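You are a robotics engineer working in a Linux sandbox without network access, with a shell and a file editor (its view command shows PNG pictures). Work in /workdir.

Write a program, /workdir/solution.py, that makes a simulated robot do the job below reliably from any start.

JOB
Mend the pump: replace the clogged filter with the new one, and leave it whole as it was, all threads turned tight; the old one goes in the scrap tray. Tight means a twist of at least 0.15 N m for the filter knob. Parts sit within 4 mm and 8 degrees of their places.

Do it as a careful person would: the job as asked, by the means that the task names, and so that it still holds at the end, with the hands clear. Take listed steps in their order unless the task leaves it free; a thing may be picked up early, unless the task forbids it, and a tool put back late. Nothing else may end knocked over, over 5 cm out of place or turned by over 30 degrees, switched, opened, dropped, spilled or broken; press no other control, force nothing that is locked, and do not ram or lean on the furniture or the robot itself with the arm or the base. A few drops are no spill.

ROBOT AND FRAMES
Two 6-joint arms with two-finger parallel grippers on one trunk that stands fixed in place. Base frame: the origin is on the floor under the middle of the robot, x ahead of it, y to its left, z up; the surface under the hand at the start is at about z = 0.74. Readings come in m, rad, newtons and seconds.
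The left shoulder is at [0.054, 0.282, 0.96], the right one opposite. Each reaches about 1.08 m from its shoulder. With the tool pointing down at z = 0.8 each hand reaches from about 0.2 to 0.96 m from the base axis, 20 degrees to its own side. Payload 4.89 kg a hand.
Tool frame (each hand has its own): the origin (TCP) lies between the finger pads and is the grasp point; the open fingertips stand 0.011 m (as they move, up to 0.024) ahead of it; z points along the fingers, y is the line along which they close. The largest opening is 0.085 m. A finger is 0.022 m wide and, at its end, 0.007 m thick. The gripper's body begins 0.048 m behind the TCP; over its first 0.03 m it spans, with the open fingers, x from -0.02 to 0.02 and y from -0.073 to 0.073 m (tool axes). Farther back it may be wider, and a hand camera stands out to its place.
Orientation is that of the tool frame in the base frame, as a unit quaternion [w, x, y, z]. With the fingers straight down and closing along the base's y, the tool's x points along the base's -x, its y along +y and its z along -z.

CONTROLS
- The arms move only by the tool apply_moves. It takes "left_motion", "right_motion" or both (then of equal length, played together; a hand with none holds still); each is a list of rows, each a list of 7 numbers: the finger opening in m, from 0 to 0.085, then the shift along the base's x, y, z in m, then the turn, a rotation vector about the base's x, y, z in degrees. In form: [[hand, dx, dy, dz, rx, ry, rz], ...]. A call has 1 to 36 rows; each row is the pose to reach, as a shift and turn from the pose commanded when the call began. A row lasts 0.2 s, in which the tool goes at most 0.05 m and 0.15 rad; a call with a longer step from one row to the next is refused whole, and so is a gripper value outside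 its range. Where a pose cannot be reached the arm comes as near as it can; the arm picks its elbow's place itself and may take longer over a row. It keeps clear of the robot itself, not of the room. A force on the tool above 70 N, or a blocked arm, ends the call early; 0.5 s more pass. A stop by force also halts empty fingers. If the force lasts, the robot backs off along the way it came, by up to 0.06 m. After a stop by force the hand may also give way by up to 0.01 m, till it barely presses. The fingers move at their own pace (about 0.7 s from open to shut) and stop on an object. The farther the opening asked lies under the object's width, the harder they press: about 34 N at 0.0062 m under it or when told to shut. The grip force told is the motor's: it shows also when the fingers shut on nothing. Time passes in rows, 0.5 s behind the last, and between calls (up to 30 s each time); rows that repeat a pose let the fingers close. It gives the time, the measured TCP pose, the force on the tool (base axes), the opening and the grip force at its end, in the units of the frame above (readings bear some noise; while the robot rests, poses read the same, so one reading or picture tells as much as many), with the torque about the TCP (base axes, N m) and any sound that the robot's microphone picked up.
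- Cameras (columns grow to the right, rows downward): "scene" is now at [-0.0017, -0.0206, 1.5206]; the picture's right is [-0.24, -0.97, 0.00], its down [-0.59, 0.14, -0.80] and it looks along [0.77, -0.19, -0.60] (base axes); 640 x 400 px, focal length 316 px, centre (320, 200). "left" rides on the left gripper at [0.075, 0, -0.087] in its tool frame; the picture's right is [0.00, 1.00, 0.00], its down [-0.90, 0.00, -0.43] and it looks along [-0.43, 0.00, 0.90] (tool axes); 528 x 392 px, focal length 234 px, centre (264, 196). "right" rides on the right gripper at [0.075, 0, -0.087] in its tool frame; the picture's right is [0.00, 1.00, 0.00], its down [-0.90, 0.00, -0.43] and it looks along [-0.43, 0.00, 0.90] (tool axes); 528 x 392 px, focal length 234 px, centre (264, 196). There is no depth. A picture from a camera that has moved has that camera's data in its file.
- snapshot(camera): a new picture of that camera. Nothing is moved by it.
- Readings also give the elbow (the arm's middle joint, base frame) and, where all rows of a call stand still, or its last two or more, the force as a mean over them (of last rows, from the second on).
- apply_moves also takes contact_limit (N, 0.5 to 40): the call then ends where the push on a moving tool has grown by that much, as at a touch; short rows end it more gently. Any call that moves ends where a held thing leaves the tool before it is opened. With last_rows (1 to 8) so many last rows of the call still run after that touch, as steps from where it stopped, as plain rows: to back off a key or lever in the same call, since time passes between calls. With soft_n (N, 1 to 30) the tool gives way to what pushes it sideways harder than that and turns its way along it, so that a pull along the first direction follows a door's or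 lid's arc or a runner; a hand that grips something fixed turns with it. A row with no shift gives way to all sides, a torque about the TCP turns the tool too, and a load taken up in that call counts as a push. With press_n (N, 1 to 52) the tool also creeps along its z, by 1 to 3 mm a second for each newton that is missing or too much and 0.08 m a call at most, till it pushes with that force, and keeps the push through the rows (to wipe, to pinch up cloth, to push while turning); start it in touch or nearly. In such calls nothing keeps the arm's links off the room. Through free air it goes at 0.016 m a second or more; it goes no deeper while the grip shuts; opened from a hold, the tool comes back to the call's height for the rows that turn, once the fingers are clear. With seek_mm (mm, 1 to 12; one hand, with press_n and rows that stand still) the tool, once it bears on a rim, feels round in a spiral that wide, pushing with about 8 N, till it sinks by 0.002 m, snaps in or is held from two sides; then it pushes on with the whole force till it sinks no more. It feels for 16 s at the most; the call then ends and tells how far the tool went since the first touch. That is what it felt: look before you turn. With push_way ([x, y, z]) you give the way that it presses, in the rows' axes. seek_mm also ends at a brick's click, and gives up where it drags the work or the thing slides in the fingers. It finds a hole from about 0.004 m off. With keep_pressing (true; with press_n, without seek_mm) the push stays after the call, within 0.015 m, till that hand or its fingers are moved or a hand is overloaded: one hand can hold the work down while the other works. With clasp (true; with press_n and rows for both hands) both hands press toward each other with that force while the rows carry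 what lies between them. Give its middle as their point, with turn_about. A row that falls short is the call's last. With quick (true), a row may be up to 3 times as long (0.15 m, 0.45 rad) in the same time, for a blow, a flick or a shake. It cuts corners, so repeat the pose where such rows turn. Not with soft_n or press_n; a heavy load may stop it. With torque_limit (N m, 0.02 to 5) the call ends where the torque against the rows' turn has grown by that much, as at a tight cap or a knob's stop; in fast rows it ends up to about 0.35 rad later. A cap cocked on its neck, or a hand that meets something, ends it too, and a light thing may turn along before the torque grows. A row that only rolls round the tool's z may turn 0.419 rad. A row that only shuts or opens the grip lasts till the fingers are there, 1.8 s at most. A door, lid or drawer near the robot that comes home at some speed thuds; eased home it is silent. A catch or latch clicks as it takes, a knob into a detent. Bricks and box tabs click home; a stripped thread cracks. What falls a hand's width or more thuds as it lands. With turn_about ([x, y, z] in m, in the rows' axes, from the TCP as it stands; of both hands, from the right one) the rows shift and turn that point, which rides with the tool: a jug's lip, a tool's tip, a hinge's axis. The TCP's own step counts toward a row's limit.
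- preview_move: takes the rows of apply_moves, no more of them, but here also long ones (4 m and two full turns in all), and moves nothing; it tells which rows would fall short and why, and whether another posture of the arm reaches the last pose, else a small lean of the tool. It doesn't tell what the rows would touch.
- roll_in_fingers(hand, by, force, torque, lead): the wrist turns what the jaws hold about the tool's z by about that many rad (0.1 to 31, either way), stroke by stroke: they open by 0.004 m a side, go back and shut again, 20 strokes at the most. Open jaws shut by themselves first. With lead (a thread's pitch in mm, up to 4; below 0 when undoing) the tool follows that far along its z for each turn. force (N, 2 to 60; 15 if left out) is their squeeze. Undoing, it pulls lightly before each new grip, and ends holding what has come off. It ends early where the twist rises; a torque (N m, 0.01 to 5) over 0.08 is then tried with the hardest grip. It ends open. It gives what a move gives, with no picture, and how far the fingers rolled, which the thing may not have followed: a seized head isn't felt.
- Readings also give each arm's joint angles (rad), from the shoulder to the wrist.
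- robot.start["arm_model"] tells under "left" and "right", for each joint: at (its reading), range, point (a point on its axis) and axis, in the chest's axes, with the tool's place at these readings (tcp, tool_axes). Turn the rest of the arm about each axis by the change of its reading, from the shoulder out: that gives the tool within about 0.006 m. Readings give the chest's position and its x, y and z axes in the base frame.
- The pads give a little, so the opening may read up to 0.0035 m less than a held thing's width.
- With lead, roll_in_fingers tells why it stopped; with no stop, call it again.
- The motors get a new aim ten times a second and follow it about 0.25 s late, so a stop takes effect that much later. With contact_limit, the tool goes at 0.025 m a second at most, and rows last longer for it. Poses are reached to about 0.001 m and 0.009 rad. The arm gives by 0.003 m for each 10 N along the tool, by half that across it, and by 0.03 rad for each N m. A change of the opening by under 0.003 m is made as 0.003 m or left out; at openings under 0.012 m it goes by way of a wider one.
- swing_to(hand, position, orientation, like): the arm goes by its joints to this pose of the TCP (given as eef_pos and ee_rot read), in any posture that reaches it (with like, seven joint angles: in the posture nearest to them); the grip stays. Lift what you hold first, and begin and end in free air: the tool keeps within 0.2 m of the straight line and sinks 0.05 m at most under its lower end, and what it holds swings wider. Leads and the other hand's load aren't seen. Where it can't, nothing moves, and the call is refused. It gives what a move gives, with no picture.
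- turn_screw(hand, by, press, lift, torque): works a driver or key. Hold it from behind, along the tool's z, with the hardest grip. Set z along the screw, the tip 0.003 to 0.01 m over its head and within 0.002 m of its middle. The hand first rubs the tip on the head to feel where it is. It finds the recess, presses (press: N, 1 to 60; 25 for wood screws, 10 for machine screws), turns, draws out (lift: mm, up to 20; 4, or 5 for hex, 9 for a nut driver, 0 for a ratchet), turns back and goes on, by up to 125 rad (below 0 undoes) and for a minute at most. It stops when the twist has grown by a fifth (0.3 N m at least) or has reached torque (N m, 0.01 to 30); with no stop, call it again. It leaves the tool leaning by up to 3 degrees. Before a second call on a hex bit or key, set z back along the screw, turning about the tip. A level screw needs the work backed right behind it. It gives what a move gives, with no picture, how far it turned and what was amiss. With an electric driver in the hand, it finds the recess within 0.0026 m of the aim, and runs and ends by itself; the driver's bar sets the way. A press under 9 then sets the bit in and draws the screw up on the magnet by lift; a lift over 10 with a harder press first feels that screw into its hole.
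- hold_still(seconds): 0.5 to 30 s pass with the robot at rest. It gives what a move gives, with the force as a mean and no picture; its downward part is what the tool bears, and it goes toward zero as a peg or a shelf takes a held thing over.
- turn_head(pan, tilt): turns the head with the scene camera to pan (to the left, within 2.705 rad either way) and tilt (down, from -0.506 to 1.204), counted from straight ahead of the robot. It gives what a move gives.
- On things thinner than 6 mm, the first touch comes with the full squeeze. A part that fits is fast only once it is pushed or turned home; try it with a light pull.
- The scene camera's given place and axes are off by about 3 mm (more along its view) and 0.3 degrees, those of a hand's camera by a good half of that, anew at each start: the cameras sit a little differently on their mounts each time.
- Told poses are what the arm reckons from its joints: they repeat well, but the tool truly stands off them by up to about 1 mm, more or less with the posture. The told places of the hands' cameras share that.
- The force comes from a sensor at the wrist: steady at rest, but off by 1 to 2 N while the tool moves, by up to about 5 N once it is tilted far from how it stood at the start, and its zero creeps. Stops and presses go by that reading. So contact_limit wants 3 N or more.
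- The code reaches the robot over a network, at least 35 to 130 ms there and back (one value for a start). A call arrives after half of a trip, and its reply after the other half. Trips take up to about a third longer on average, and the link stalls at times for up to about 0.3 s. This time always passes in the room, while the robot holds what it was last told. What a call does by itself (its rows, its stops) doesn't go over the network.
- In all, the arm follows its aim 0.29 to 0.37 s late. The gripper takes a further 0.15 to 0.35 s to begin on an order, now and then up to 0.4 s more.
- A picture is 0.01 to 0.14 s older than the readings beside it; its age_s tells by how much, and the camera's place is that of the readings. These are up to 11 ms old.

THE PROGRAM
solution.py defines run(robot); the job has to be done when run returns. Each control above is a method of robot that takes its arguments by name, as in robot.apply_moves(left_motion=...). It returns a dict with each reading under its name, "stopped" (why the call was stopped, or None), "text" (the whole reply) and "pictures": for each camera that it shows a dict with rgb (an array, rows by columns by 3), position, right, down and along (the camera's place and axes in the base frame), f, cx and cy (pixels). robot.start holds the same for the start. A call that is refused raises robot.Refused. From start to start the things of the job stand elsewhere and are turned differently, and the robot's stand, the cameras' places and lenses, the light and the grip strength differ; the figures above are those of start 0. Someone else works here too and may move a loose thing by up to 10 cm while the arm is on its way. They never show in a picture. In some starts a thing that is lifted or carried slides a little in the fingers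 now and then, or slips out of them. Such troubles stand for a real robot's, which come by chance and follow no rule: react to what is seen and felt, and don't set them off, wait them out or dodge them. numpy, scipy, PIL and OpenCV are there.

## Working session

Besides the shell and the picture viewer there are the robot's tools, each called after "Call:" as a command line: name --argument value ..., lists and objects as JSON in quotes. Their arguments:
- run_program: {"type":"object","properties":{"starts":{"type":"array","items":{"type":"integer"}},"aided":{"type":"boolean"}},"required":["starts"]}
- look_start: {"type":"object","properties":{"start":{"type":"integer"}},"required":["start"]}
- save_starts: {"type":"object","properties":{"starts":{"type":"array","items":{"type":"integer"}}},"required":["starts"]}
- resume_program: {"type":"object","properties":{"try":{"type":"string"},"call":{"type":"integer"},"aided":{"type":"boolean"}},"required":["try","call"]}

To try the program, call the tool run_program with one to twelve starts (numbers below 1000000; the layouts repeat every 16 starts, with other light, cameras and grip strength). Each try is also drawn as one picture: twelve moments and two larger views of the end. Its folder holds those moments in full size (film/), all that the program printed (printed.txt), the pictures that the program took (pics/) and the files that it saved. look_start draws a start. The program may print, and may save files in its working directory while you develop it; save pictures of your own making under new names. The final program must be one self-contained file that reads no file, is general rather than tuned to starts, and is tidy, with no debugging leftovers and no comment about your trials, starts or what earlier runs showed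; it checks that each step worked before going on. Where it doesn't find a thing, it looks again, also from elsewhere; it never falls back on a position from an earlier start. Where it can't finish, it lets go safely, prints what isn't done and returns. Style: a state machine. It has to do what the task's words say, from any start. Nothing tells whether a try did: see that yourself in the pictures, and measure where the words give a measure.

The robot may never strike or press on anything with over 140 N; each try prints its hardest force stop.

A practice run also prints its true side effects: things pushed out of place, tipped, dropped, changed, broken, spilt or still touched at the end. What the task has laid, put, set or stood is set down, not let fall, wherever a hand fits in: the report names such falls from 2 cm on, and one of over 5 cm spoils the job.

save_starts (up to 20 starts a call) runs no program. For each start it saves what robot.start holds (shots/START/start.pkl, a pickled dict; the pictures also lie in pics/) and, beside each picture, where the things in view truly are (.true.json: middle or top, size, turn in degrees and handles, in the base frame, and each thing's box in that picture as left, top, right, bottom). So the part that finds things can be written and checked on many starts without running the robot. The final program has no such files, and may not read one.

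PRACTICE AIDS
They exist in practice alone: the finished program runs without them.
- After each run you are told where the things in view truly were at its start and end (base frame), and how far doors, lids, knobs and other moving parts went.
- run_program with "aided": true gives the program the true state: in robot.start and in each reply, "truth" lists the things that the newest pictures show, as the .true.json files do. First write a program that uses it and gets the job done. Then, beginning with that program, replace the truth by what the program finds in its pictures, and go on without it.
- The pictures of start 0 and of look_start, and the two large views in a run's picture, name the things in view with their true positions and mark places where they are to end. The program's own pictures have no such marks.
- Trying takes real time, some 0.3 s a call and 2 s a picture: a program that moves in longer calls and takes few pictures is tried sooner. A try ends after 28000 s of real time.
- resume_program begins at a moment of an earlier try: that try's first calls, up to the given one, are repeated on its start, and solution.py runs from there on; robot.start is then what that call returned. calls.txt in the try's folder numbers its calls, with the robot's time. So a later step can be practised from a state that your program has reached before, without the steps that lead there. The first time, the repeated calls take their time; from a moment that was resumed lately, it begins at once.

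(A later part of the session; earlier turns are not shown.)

```bash
cd /workdir; ls; ls dev runs; cat dev/aided2.py
```

```text
__pycache__
dev
m1.png
m2.png
pics
runs
shots
solution.py
start0
summ.py
dev:
aided1.py
aided2.py
base.py
crop.py
e1.py
e2.py
e3.py
e4.py
e5.py
e6.py
e7.py
e8.py
e9.py
ik_test.py
mont.py
pk.py

runs:
002_start0
003_start0
004_start0
005_start0
006_start0
007_start0
008_start1
008_start11
008_start14
008_start5
009_start14
010_start0
011_start14
012_start10
012_start11
012_start12
012_start13
012_start14
012_start2
012_start3
012_start4
012_start6
012_start7
012_start8
012_start9
import pickle
import numpy as np
from scipy.spatial.transform import Rotation as Rot

UP = np.array([0., 0., 1.])
DOWN = np.array([[-1., 0, 0], [0, 1, 0], [0, 0, -1]])
def attitude(yaw, tilt=0.):
    return Rot.from_euler('ZY', [yaw, -tilt], degrees=True).as_matrix() @ DOWN
def tip_ahead(w):
    return float(np.interp(w, [0, .02, .03, .04, .05, .06, .07, .085], [.0237, .0239, .0232, .0222, .0205, .0186, .0159, .0107]))

class Hand:
    def __init__(s, robot, side):
        s.robot, s.side, s.last = robot, side, robot.start
        m = robot.start['arm_model'][side]; chest = np.array(robot.start['chest position'])
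        pts = np.array(m['point']) + chest; ax = np.array(m['axis']); n = ax[1]
        flat = lambda v: np.linalg.norm(v - n * (v @ n))
        s.hip = pts[0]; s.offset = (pts[6] - pts[0]) @ n
        s.span = flat(pts[3] - pts[1]) + flat(pts[4] - pts[3])
        s.link = abs((pts[6] - pts[5]) @ ax[5]); s.tool = abs((np.array(m['tcp']) + chest - pts[5]) @ ax[6])
        s.w = 0.085; s.sync(); s.home = s.p.copy()
    def posture(s, p, R):
        z = R[:, 2]; w = p - s.tool * z - s.hip
        head = np.arctan2(w[1], w[0]) - np.arcsin(np.clip(s.offset / np.hypot(w[0], w[1]), -1, 1))
        n = np.array([-np.sin(head), np.cos(head), 0]); a = np.cross(z, n); a /= np.linalg.norm(a)
        return s.span - np.linalg.norm(w - s.offset * n - s.link * a), np.arctan2(a @ R[:, 1], -a @ R[:, 0])
    def read(s, k): return s.last[s.side + '_' + k]
    @property
    def pos(s): return np.array(s.read('eef_pos'))
    @property
    def rot(s):
        q = s.read('ee_rot'); return Rot.from_quat([q[1], q[2], q[3], q[0]]).as_matrix()
    def sync(s):
        s.p, s.R = s.pos, s.rot
        s.yaw = np.degrees(np.arctan2(-s.R[0, 1], s.R[1, 1]))
        ref = np.degrees(np.arctan2(s.p[1] - s.hip[1], s.p[0] - s.hip[0]))
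        s.yaw = ref + (s.yaw - ref + 180) % 360 - 180
        f = np.array([np.cos(np.radians(s.yaw)), np.sin(np.radians(s.yaw)), 0])
        s.tilt = np.degrees(np.arctan2(s.R[:, 2] @ f, -s.R[2, 2]))
    def take(s, r):
        s.last = r; LOG(s, r); return r
    def go(s, p=None, yaw=None, tilt=None, w=None, step=0.04, hold=0, **kw):
        p = s.p if p is None else np.array(p, float)
        yaw = s.yaw if yaw is None else yaw; tilt = s.tilt if tilt is None else tilt
        if w is not None: s.w = w
        dy, dt = yaw - s.yaw, tilt - s.tilt
        astep = 20 if max(abs(tilt), abs(s.tilt)) < 2 and np.linalg.norm(p - s.p) < 1e-4 and np.linalg.norm(s.R[:2,2])<0.003 else 7
        n = int(max(1, np.ceil(np.linalg.norm(p - s.p) / step), np.ceil(np.hypot(dy, dt) / astep)))
        way = [(s.p + (p - s.p) * i / n, s.yaw + dy * i / n, s.tilt + dt * i / n) for i in range(1, n + 1)]
        way += way[-1:] * hold
        for k in range(0, len(way), 36):
            part = way[k:k + 36]
            rows = [[float(v) for v in (s.w, *(q - s.p), *Rot.from_matrix(attitude(a, b) @ s.R.T).as_rotvec(degrees=True))] for q, a, b in part]
            r = s.take(s.robot.apply_moves(**{s.side + '_motion': rows}, **kw))
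            if r['stopped']:
                s.sync(); return r
            s.p, s.yaw, s.tilt = part[-1]; s.R = attitude(s.yaw, s.tilt)
        return r
    def grip(s, w):
        s.w = w
        return s.take(s.robot.apply_moves(**{s.side + '_motion': [[w, 0, 0, 0, 0, 0, 0]]}))
    def snap(s, name, cam=None):
        cam = cam or s.side
        r = s.robot.snapshot(camera=cam); update(r)
        G['n'] += 1
        pickle.dump(dict(pic=r['pictures'][cam], truth=dict(G['truth']), side=s.side, read={k: v for k, v in s.last.items() if k not in ('pictures', 'truth')}), open('%03d_%s.pkl' % (G['n'], name), 'wb'))

NAMES = {'knob': 'filter knob', 'plate': 'filter end plate', 'cage': 'filter cage', 'old': 'clogged filter', 'new': 'new filter', 'tray': 'scrap tray', 'pump': 'bath water pump'}
G = dict(truth={}, n=0, held=None, rel=None, seen={})
def update(r):
    for t in r['truth']: G['truth'][t['name']] = t
def where(n): return np.array(G['truth'][NAMES[n]]['centre'])
def LOG(h, r):
    update(r)
    extra = r['text'][r['text'].find('head pan'):].split('\n')[1:]
    extra = [e[:110] for e in extra if 'changed by as much' not in e]
    if extra: print('   t', r['t'], extra)
    for n, tn in NAMES.items():
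        t = G['truth'].get(tn)
        if not t: continue
        c = np.array(t['centre'])
        if n == G['held']:
            rel = h.rot.T @ (c - h.pos)
            if G['rel'] is None: G['rel'] = (rel, t['tilt'])
            elif np.linalg.norm(rel - G['rel'][0]) > 0.0016 or abs(t['tilt'] - G['rel'][1]) > 2:
                print('!! SLIDE t', r['t'], n, np.round((rel - G['rel'][0]) * 1000, 1), 'tilt', t['tilt'], 'at', t['centre'], 'tcp', h.pos, 'w', h.read('gripper_width'), h.read('grip_force')); G['rel'] = (rel, t['tilt'])
        elif n in G['seen'] and np.linalg.norm(c - G['seen'][n]) > 0.006:
            print('!! MOVED t', r['t'], n, G['seen'][n], '->', c, 'tilt', t['tilt'], h.side, h.pos)
        G['seen'][n] = c

#            radius height finger-tip height above foot, open, shut
PART = {'knob': (.015, .018, .0025, .05, .02), 'plate': (.025, .014, .0052, .046, .015), 'cage': (.0235, .038, .016, .068, .042),
        'old': (.019, .034, .012, .058, .026), 'new': (.019, .034, .012, .058, .026)}
GRIPW = {'knob': .03, 'plate': .026, 'cage': .047, 'old': .029, 'new': .029}

def grid(x, y, z, d=0.008):
    ax = [np.linspace(a, b, int(np.ceil((b - a) / d)) + 1) for a, b in (x, y, z)]
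    return np.stack(np.meshgrid(*ax), -1).reshape(-1, 3)
def hull(w):
    t = tip_ahead(w); h = w / 2
    half = np.vstack([grid((-.011, .011), (h, h + .007), (t - .007, t)), grid((-.011, .011), (h, h + .013), (t - .04, t - .007)),
                      grid((-.018, .018), (h, h + .033), (t - .055, t - .043)), grid((-.02, .02), (0, .075), (-.1, -.06), .012)])
    return np.vstack([half, half * [1, -1, 1], grid((-.057, .04), (-.038, .038), (-.2, -.08), .015), grid((.04, .1), (-.02, .02), (-.125, -.08), .012)])
def box(P, c, half):
    q = np.abs(P - c) - half
def clearance(P, pump, others):
    Q = P - pump
    d = [box(Q, [0, 0, .012], [.041, .041, .012]), box(Q, [0, 0, .03], [.028, .028, .03]), box(Q, [.042, 0, .045], [.015, .008, .008]),
         np.maximum(np.hypot(Q[:, 0], Q[:, 1]) - .025, Q[:, 2] - .13), box(P, where('tray'), [.055, .055, .011]),
         (0.113 - Q[:, 0]) * 0.89 + (Q[:, 2] + .014) * 0.45]
    for n in others: d.append(np.linalg.norm(P - where(n), axis=1) - .03)
    return min(x.min() for x in d)

def run(robot):
    update(robot.start)
    L, Rr = Hand(robot, 'left'), Hand(robot, 'right'); hands = [L, Rr]
    pump = where('knob') * [1, 1, 0] + [0, 0, .754]
    main = max(hands, key=lambda h: h.posture(pump + .17 * UP, DOWN)[0])
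    active = [None]
    def use(h):
        o = L if h is Rr else Rr
        rest = np.array([0.55, pump[1] + np.sign(o.hip[1]) * 0.36, 1.05])
        if np.linalg.norm(o.p - rest) > .01:
            if o.p[2] < .92: o.go([o.p[0], o.p[1], .92])
            o.go(rest, 0, 0, w=.085)
    def heading(h, p): return np.degrees(np.arctan2(p[1] - h.hip[1], p[0] - h.hip[0])) + np.sign(h.hip[1]) * 0
    def tcp_for(n, foot, yaw, tilt):
        R = attitude(yaw, tilt)
        return foot + UP * (PART[n][2] + 0.011 * abs(np.sin(np.radians(tilt)))) - R[:, 2] * tip_ahead(GRIPW[n])
    def foot_of(n): return where(n) - UP * PART[n][1] / 2
    def plan(n, foot, dest, on_pump):
        best = None
        H = hull(PART[n][3])
        for h in hands:
            for tilt in ([0] if n in ('knob', 'plate') else [0, 15]):
                for yaw in ([0] if on_pump else range(-150, 151, 15)):
                    R = attitude(yaw, tilt); p = tcp_for(n, foot, yaw, tilt)
                    top = p.copy(); top[2] = max(p[2] + .06, .915)
                    m1, roll = h.posture(top, R)
                    m2 = min(h.posture(tcp_for(n, d, 0, tilt), attitude(0, tilt))[0] for d in dest)
                    if min(m1, m2) < .008 or abs(roll) > 2.9: continue
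                    c = .02 if on_pump else clearance(H @ R.T + p, pump, [])
                    score = min(c, .015) * 1000 - abs(yaw) * .02 - tilt * .2 + min(m1, m2, .03) * 200 + (h is main)
                    if best is None or score > best[0]: best = (score, h, yaw, tilt, c, m1, m2)
        print('plan', n, best and (best[1].side, *np.round(best[2:], 3)))
        return best[1:4]
    def pick(n, dest, on_pump):
        for attempt in range(4):
            foot = foot_of(n)
            if G['truth'][NAMES[n]]['tilt'] > 10:
                print('NOT UPRIGHT', n, G['truth'][NAMES[n]]); raise StopIteration
            if np.linalg.norm((foot - pump)[:2]) > .01: on_pump = False
            h, yaw, tilt = plan(n, foot, dest, on_pump); use(h)
            p = tcp_for(n, foot, yaw, tilt)
            if h.p[2] < .915: h.go([*h.p[:2], .915])
            h.go([*p[:2], max(.915, p[2] + .035)], yaw, tilt, w=PART[n][3]); h.snap(n + '_above')
            if np.linalg.norm(foot_of(n) - foot) > .002: continue
            if not on_pump:
                h.go(p + .045 * UP); h.snap(n + '_near')
                if np.linalg.norm(foot_of(n) - foot) > .002: continue
            h.go(p, step=.01, contact_limit=6); h.snap(n + '_pre')
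            if np.linalg.norm(foot_of(n) - foot) > .002: continue
            h.grip(PART[n][4]); h.take(robot.hold_still(seconds=0.5)); print('gripped', n, 't', h.last['t'], h.read('gripper_width'), h.read('grip_force'), h.read('force')); h.snap(n + '_grip')
            G['held'], G['rel'] = n, None; LOG(h, h.last)
            return h
    def lost(h, n):
        if np.linalg.norm(where(n) - h.pos) > .04 or h.read('grip_force') < 1:
            print('!! LOST', n, G['truth'][NAMES[n]]); G['held'] = None
            h.snap(n + '_lost'); h.go([h.p[0], h.p[1], max(.93, h.p[2])], w=.085)
            h.go(pump + [-.08, 0, .27], 0, 0); h.snap(n + '_lost_survey'); h.snap(n + '_lost_scene', 'scene')
            c = where(n)
            if c[2] > .7 and h.posture(np.array([c[0], c[1], .92]), DOWN)[0] > 0:
                h.go([c[0], c[1], .92]); h.snap(n + '_lost2')
                if np.linalg.norm((c - pump)[:2]) > .11: h.go([c[0], c[1], .83]); h.snap(n + '_lost3'); h.go([c[0], c[1], .92])
            print('!! lies', G['truth'][NAMES[n]]); return True
    def move(h, n, p, **kw):
        for k in range(3):
            r = h.go(p, **kw)
            if lost(h, n): return False
            if not r['stopped'] or 'left the tool' not in r['stopped']: return True
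        return True
    def stuck(): return abs(where('plate')[2] - where('cage')[2] - .026) < .002 and np.linalg.norm((where('plate') - where('cage'))[:2]) < .004
    def take_off(n, dest, h=None):
        for attempt in range(4):
            if h is None: h = pick(n, [dest + .03 * UP], True)
            on = np.linalg.norm((where(n) - pump)[:2]) < .01
            ok = True; extra = 0
            if on:
                for k in range(3):
                    gap = foot_of(n)[2] - extra - .871
                    if gap > .006: break
                    ok = move(h, n, h.p + UP * (.011 - gap), step=.012)
                    if not ok: break
                    h.snap(n + '_lifted')
                    if n == 'plate' and stuck(): extra = .038; print('!! STUCK')
            else:
                ok = move(h, n, h.p + UP * .03, step=.012)
            if not ok: h = None; continue
            if not move(h, n, [*(dest + h.p - foot_of(n))[:2], h.p[2]], yaw=0, step=.02): h = None; continue
            if not move(h, n, dest + h.p - foot_of(n) + (.015 + extra) * UP, step=.02): h = None; continue
            h.snap(n + '_carried')
            h.go(h.p - .021 * UP, step=.003, contact_limit=3.5); print('put', n, h.pos, where(n), G['truth'][NAMES[n]]['tilt'])
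            G['held'] = None
            h.grip(PART[n][3]); h.go(h.p + .045 * UP); h.snap(n + '_parked'); return
        raise StopIteration
    def put_on(n, z):
        for attempt in range(4):
            h = pick(n, [pump + (.882 - .754) * UP], False)
            extra = 0
            if not move(h, n, h.p + .015 * UP, step=.012): continue
            if n == 'plate' and stuck(): extra = .038; print('!! STILL STUCK'); h.snap('unit_lifted')
            if not move(h, n, h.p + UP * (.882 + extra - foot_of(n)[2]), step=.02): continue
            h.snap(n + '_lifted')
            tgt = tcp_for(n, pump + (.882 + extra - .754) * UP, 0, h.tilt); tgt[2] = h.p[2] + .882 + extra - foot_of(n)[2]
            if not move(h, n, tgt, yaw=0, step=.02): continue
            h.snap(n + '_over')
            e = (pump - where(n)) * [1, 1, 0]
            if np.linalg.norm(e) > .0012: print('correct', e); h.go(h.p + e)
            for k in range(3):
                h.go(h.p + UP * (z - foot_of(n)[2] - .003), step=.003, contact_limit=4)
                print('down', n, 't', h.last['t'], h.pos, foot_of(n), G['truth'][NAMES[n]]['tilt'], h.read('force'))
                if foot_of(n)[2] < z + (.0045 if n == 'knob' else .002): break
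                if k == 0:
                    h.snap(n + '_blocked')
                    r = h.take(robot.apply_moves(**{h.side + '_motion': [[h.w, 0, 0, 0, 0, 0, 0]] * 2}, press_n=6, seek_mm=4)); h.sync()
                    print('seek', n, 't', h.last['t'], h.pos, foot_of(n), h.read('force'))
                    if foot_of(n)[2] < z + .002: break
            h.snap(n + '_down')
            G['held'] = None
            if n != 'knob':
                h.grip(PART[n][3]); h.go([*h.p[:2], .92]); h.snap(n + '_on')
            return h
        raise StopIteration
    try:
        use(main)
        main.go(pump + [-.08, 0, .27], 0, 0); main.snap('survey'); main.snap('survey_scene', 'scene')
        p = tcp_for('knob', foot_of('knob'), 0, 0)
        main.go(p + .035 * UP, w=.05); main.snap('pump0')
        main.go(yaw=80); main.snap('pump1'); main.go(yaw=-80); main.snap('pump2'); main.go(yaw=0)
        main.go(p, step=.01, contact_limit=5); main.snap('knob_pre')
        for k in range(4):
            r = main.take(robot.roll_in_fingers(hand=main.side, by=-31, force=20, lead=-1.0))
            if r['stopped']: break
        main.sync(); main.w = .02; G['held'], G['rel'] = 'knob', None; main.snap('knob_grip'); LOG(main, r)
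        park = lambda k: pump + [-.145, k * .09, -.014]
        take_off('knob', park(0), main); take_off('plate', park(1))
        unit = stuck()
        if not unit: take_off('cage', park(-1))
        take_off('old', where('tray') * [1, 1, 0] + .758 * UP)
        main.snap('mid_scene', 'scene')
        put_on('new', .814)
        if not unit: put_on('cage', .814)
        put_on('plate', .852); h = put_on('knob', .866)
        h.go(yaw=-120); h.grip(.045); h.go(h.p + .035 * UP); h.go(yaw=0); h.snap('end'); h.go(h.p + [-.1, 0, .05]); h.snap('end2')
    except StopIteration:
        print('gave up')
    print({n: (G['truth'][t]['centre'], G['truth'][t]['tilt']) for n, t in NAMES.items()})
    print(' ' * 1500)
```

```bash
cd /workdir; ls runs/012_start2 runs/008_start14; cat dev/pk.py dev/mont.py dev/crop.py; cat shots/0/pics/*scene*.true.json | head -120
```

```text
runs/008_start14:
001_survey.pkl
002_survey_scene.pkl
003_pump0.pkl
004_pump1.pkl
005_pump2.pkl
006_knob_pre.pkl
007_knob_grip.pkl
008_knob_lifted.pkl
009_knob_carried.pkl
010_knob_parked.pkl
011_plate_above.pkl
012_plate_pre.pkl
013_plate_grip.pkl
014_plate_lifted.pkl
015_plate_lost.pkl
016_plate_lost_scene.pkl
017_plate_lost2.pkl
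calls.txt
film
film.png
pics
printed.txt
solution.py

runs/012_start2:
001_survey.pkl
002_survey_scene.pkl
003_pump0.pkl
004_pump1.pkl
005_pump2.pkl
006_knob_pre.pkl
007_knob_grip.pkl
008_knob_lifted.pkl
009_knob_lost.pkl
010_knob_lost_survey.pkl
011_knob_lost_scene.pkl
012_knob_lost2.pkl
013_knob_lost3.pkl
calls.txt
film
film.png
pics
printed.txt
solution.py
import sys,pickle
from PIL import Image, ImageDraw
# usage: pk.py out scale cols x0,y0,x1,y1 pkl-files...
out=sys.argv[1]; sc=float(sys.argv[2]); cols=int(sys.argv[3]); box=[int(v) for v in sys.argv[4].split(',')]; fs=sys.argv[5:]
ims=[Image.fromarray(pickle.load(open(f,'rb'))['pic']['rgb']).crop(box) for f in fs]
ims=[i.resize((int(i.width*sc),int(i.height*sc)),Image.BICUBIC) for i in ims]
w=max(i.width for i in ims); h=max(i.height for i in ims)
W=Image.new('RGB',(w*cols,h*((len(ims)+cols-1)//cols)))
for k,i in enumerate(ims):
    ImageDraw.Draw(i).text((3,3),'/'.join(fs[k].split('/')[-2:])[-40:-4],fill=(255,255,0))
    W.paste(i,((k%cols)*w,(k//cols)*h))
W.save(out)
import sys
from PIL import Image
# usage: mont.py out scale cols files...
out=sys.argv[1]; sc=float(sys.argv[2]); cols=int(sys.argv[3]); fs=sys.argv[4:]
ims=[Image.open(f).convert('RGB') for f in fs]
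ims=[i.resize((int(i.width*sc),int(i.height*sc)),Image.LANCZOS) for i in ims]
w=max(i.width for i in ims); h=max(i.height for i in ims)
W=Image.new('RGB',(w*cols,h*((len(ims)+cols-1)//cols)))
for k,i in enumerate(ims): W.paste(i,((k%cols)*w,(k//cols)*h))
W.save(out)
import sys
from PIL import Image, ImageDraw
# usage: crop.py out scale cols x0,y0,x1,y1 files...
out=sys.argv[1]; sc=float(sys.argv[2]); cols=int(sys.argv[3]); box=[int(v) for v in sys.argv[4].split(',')]; fs=sys.argv[5:]
ims=[Image.open(f).convert('RGB').crop(box) for f in fs]
ims=[i.resize((int(i.width*sc),int(i.height*sc)),Image.BICUBIC) for i in ims]
w=max(i.width for i in ims); h=max(i.height for i in ims)
W=Image.new('RGB',(w*cols,h*((len(ims)+cols-1)//cols)))
for k,i in enumerate(ims):
    ImageDraw.Draw(i).text((3,3),'/'.join(fs[k].split('/')[-2:])[-32:],fill=(255,255,0))
    W.paste(i,((k%cols)*w,(k//cols)*h))
W.save(out)
{"time_s": 0.0, "things": [{"name": "new filter", "centre": [0.799, 0.189, 0.771], "size": [0.038, 0.038, 0.034], "yaw": 55.0, "tilt": 0, "foot_top_z": [0.754, 0.788], "box": [191, 240, 205, 256]}, {"name": "filter cage", "centre": [0.781, -0.03, 0.833], "size": [0.047, 0.047, 0.038], "yaw": -90.0, "tilt": 0, "foot_top_z": [0.814, 0.852], "box": [256, 224, 272, 236]}, {"name": "filter end plate", "centre": [0.781, -0.03, 0.859], "size": [0.05, 0.05, 0.014], "yaw": -90.0, "tilt": 0, "foot_top_z": [0.852, 0.866], "box": [255, 217, 271, 228]}, {"name": "filter knob", "centre": [0.781, -0.03, 0.875], "size": [0.03, 0.03, 0.018], "yaw": -90.0, "tilt": 0, "foot_top_z": [0.866, 0.884], "box": [257, 213, 268, 222]}, {"name": "clogged filter", "centre": [0.781, -0.03, 0.831], "size": [0.038, 0.038, 0.034], "yaw": -90.0, "tilt": 0, "foot_top_z": [0.814, 0.848]}, {"name": "pump scrap", "top":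 [0.801, -0.215, 0.758], "size": [0.104, 0.104], "yaw": -90.0}, {"name": "bath water pump", "centre": [0.795, -0.03, 0.812], "size": [0.056, 0.084, 0.117], "yaw": -90.0, "tilt": 0, "foot_top_z": [0.754, 0.871], "box": [255, 226, 275, 246]}]}
```

```bash
cd /workdir; ls runs/012_start4 | tr '\n' ' '; python dev/pk.py m1.png 1 3 0,0,528,392 runs/012_start4/001_survey.pkl runs/012_start4/003_pump0.pkl runs/012_start4/004_pump1.pkl runs/012_start4/006*.pkl runs/012_start4/008*.pkl runs/012_start4/009*.pkl runs/012_start4/010*.pkl runs/012_start4/011*.pkl runs/012_start4/014*.pkl
```

```text
001_survey.pkl 002_survey_scene.pkl 003_pump0.pkl 004_pump1.pkl 005_pump2.pkl 006_knob_pre.pkl 007_knob_grip.pkl 008_knob_lifted.pkl 009_knob_carried.pkl 010_knob_parked.pkl 011_plate_above.pkl 012_plate_pre.pkl 013_plate_grip.pkl 014_plate_lifted.pkl 015_plate_lifted.pkl 016_plate_carried.pkl 017_plate_parked.pkl 018_old_above.pkl 019_old_pre.pkl 020_old_grip.pkl 021_old_lifted.pkl 022_old_carried.pkl 023_old_parked.pkl 024_mid_scene.pkl 025_new_above.pkl 026_new_near.pkl 027_new_pre.pkl 028_new_grip.pkl 029_new_lifted.pkl 030_new_over.pkl 031_new_down.pkl 032_new_on.pkl 033_plate_above.pkl 034_plate_near.pkl 035_plate_pre.pkl 036_plate_grip.pkl 037_unit_lifted.pkl 038_plate_lifted.pkl 039_plate_over.pkl 040_plate_down.pkl 041_plate_on.pkl 042_knob_above.pkl 043_knob_near.pkl 044_knob_pre.pkl 045_knob_grip.pkl 046_knob_lifted.pkl 047_knob_over.pkl 048_knob_down.pkl 049_end.pkl 050_end2.pkl calls.txt film film.png pics printed.txt solution.py 
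```

View /workdir/m1.png

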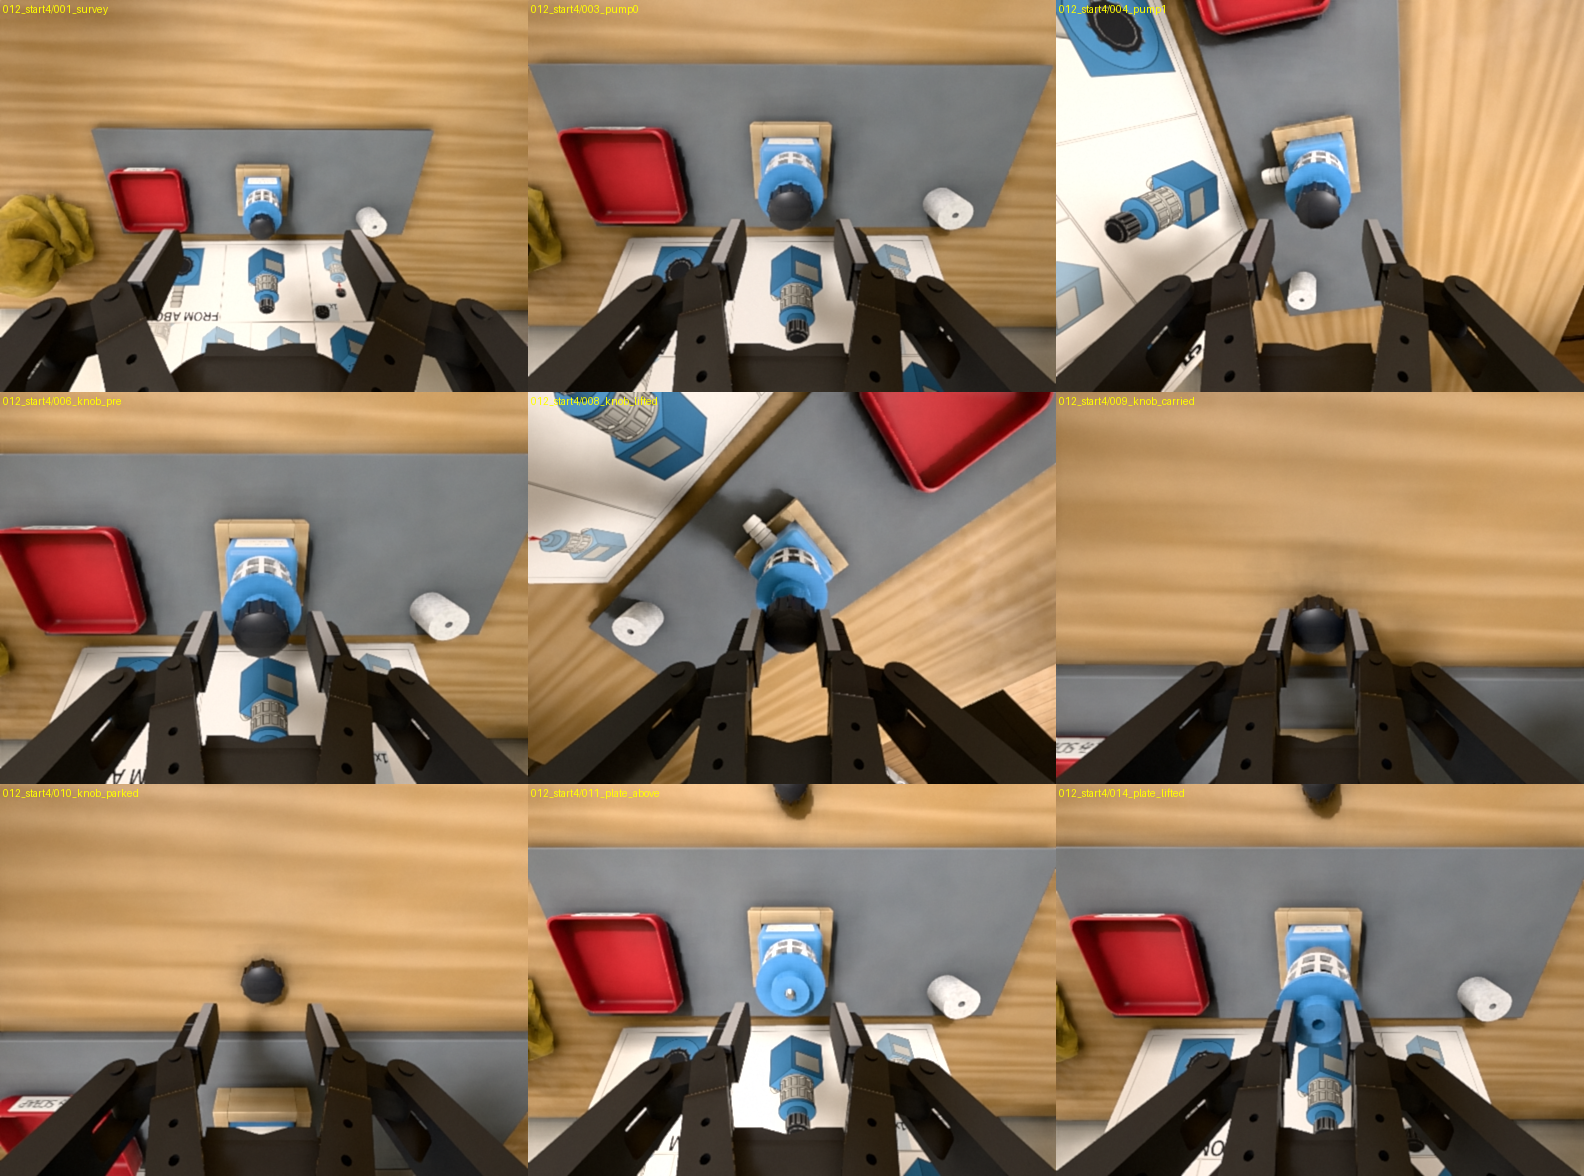

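```bash
cd /workdir; d=runs/012_start4; python dev/pk.py m1.png 1.5 5 164,120,364,320 $d/01[2-9]*.pkl $d/02[0-3]*.pkl $d/02[5-9]*.pkl $d/03[0-9]*.pkl $d/04[0-2]*.pkl; python - <<'E'
import pickle
from PIL import Image
ims=[Image.fromarray(pickle.load(open(f'shots/{i}/start.pkl','rb'))['pictures']['scene']['rgb']) for i in (0,3,6,9,12,15)]
W=Image.new('RGB',(1920,800))
for k,i in enumerate(ims): W.paste(i,((k%3)*640,(k//3)*400))
W.save('m2.png')
E
```

```text
(no output)
```

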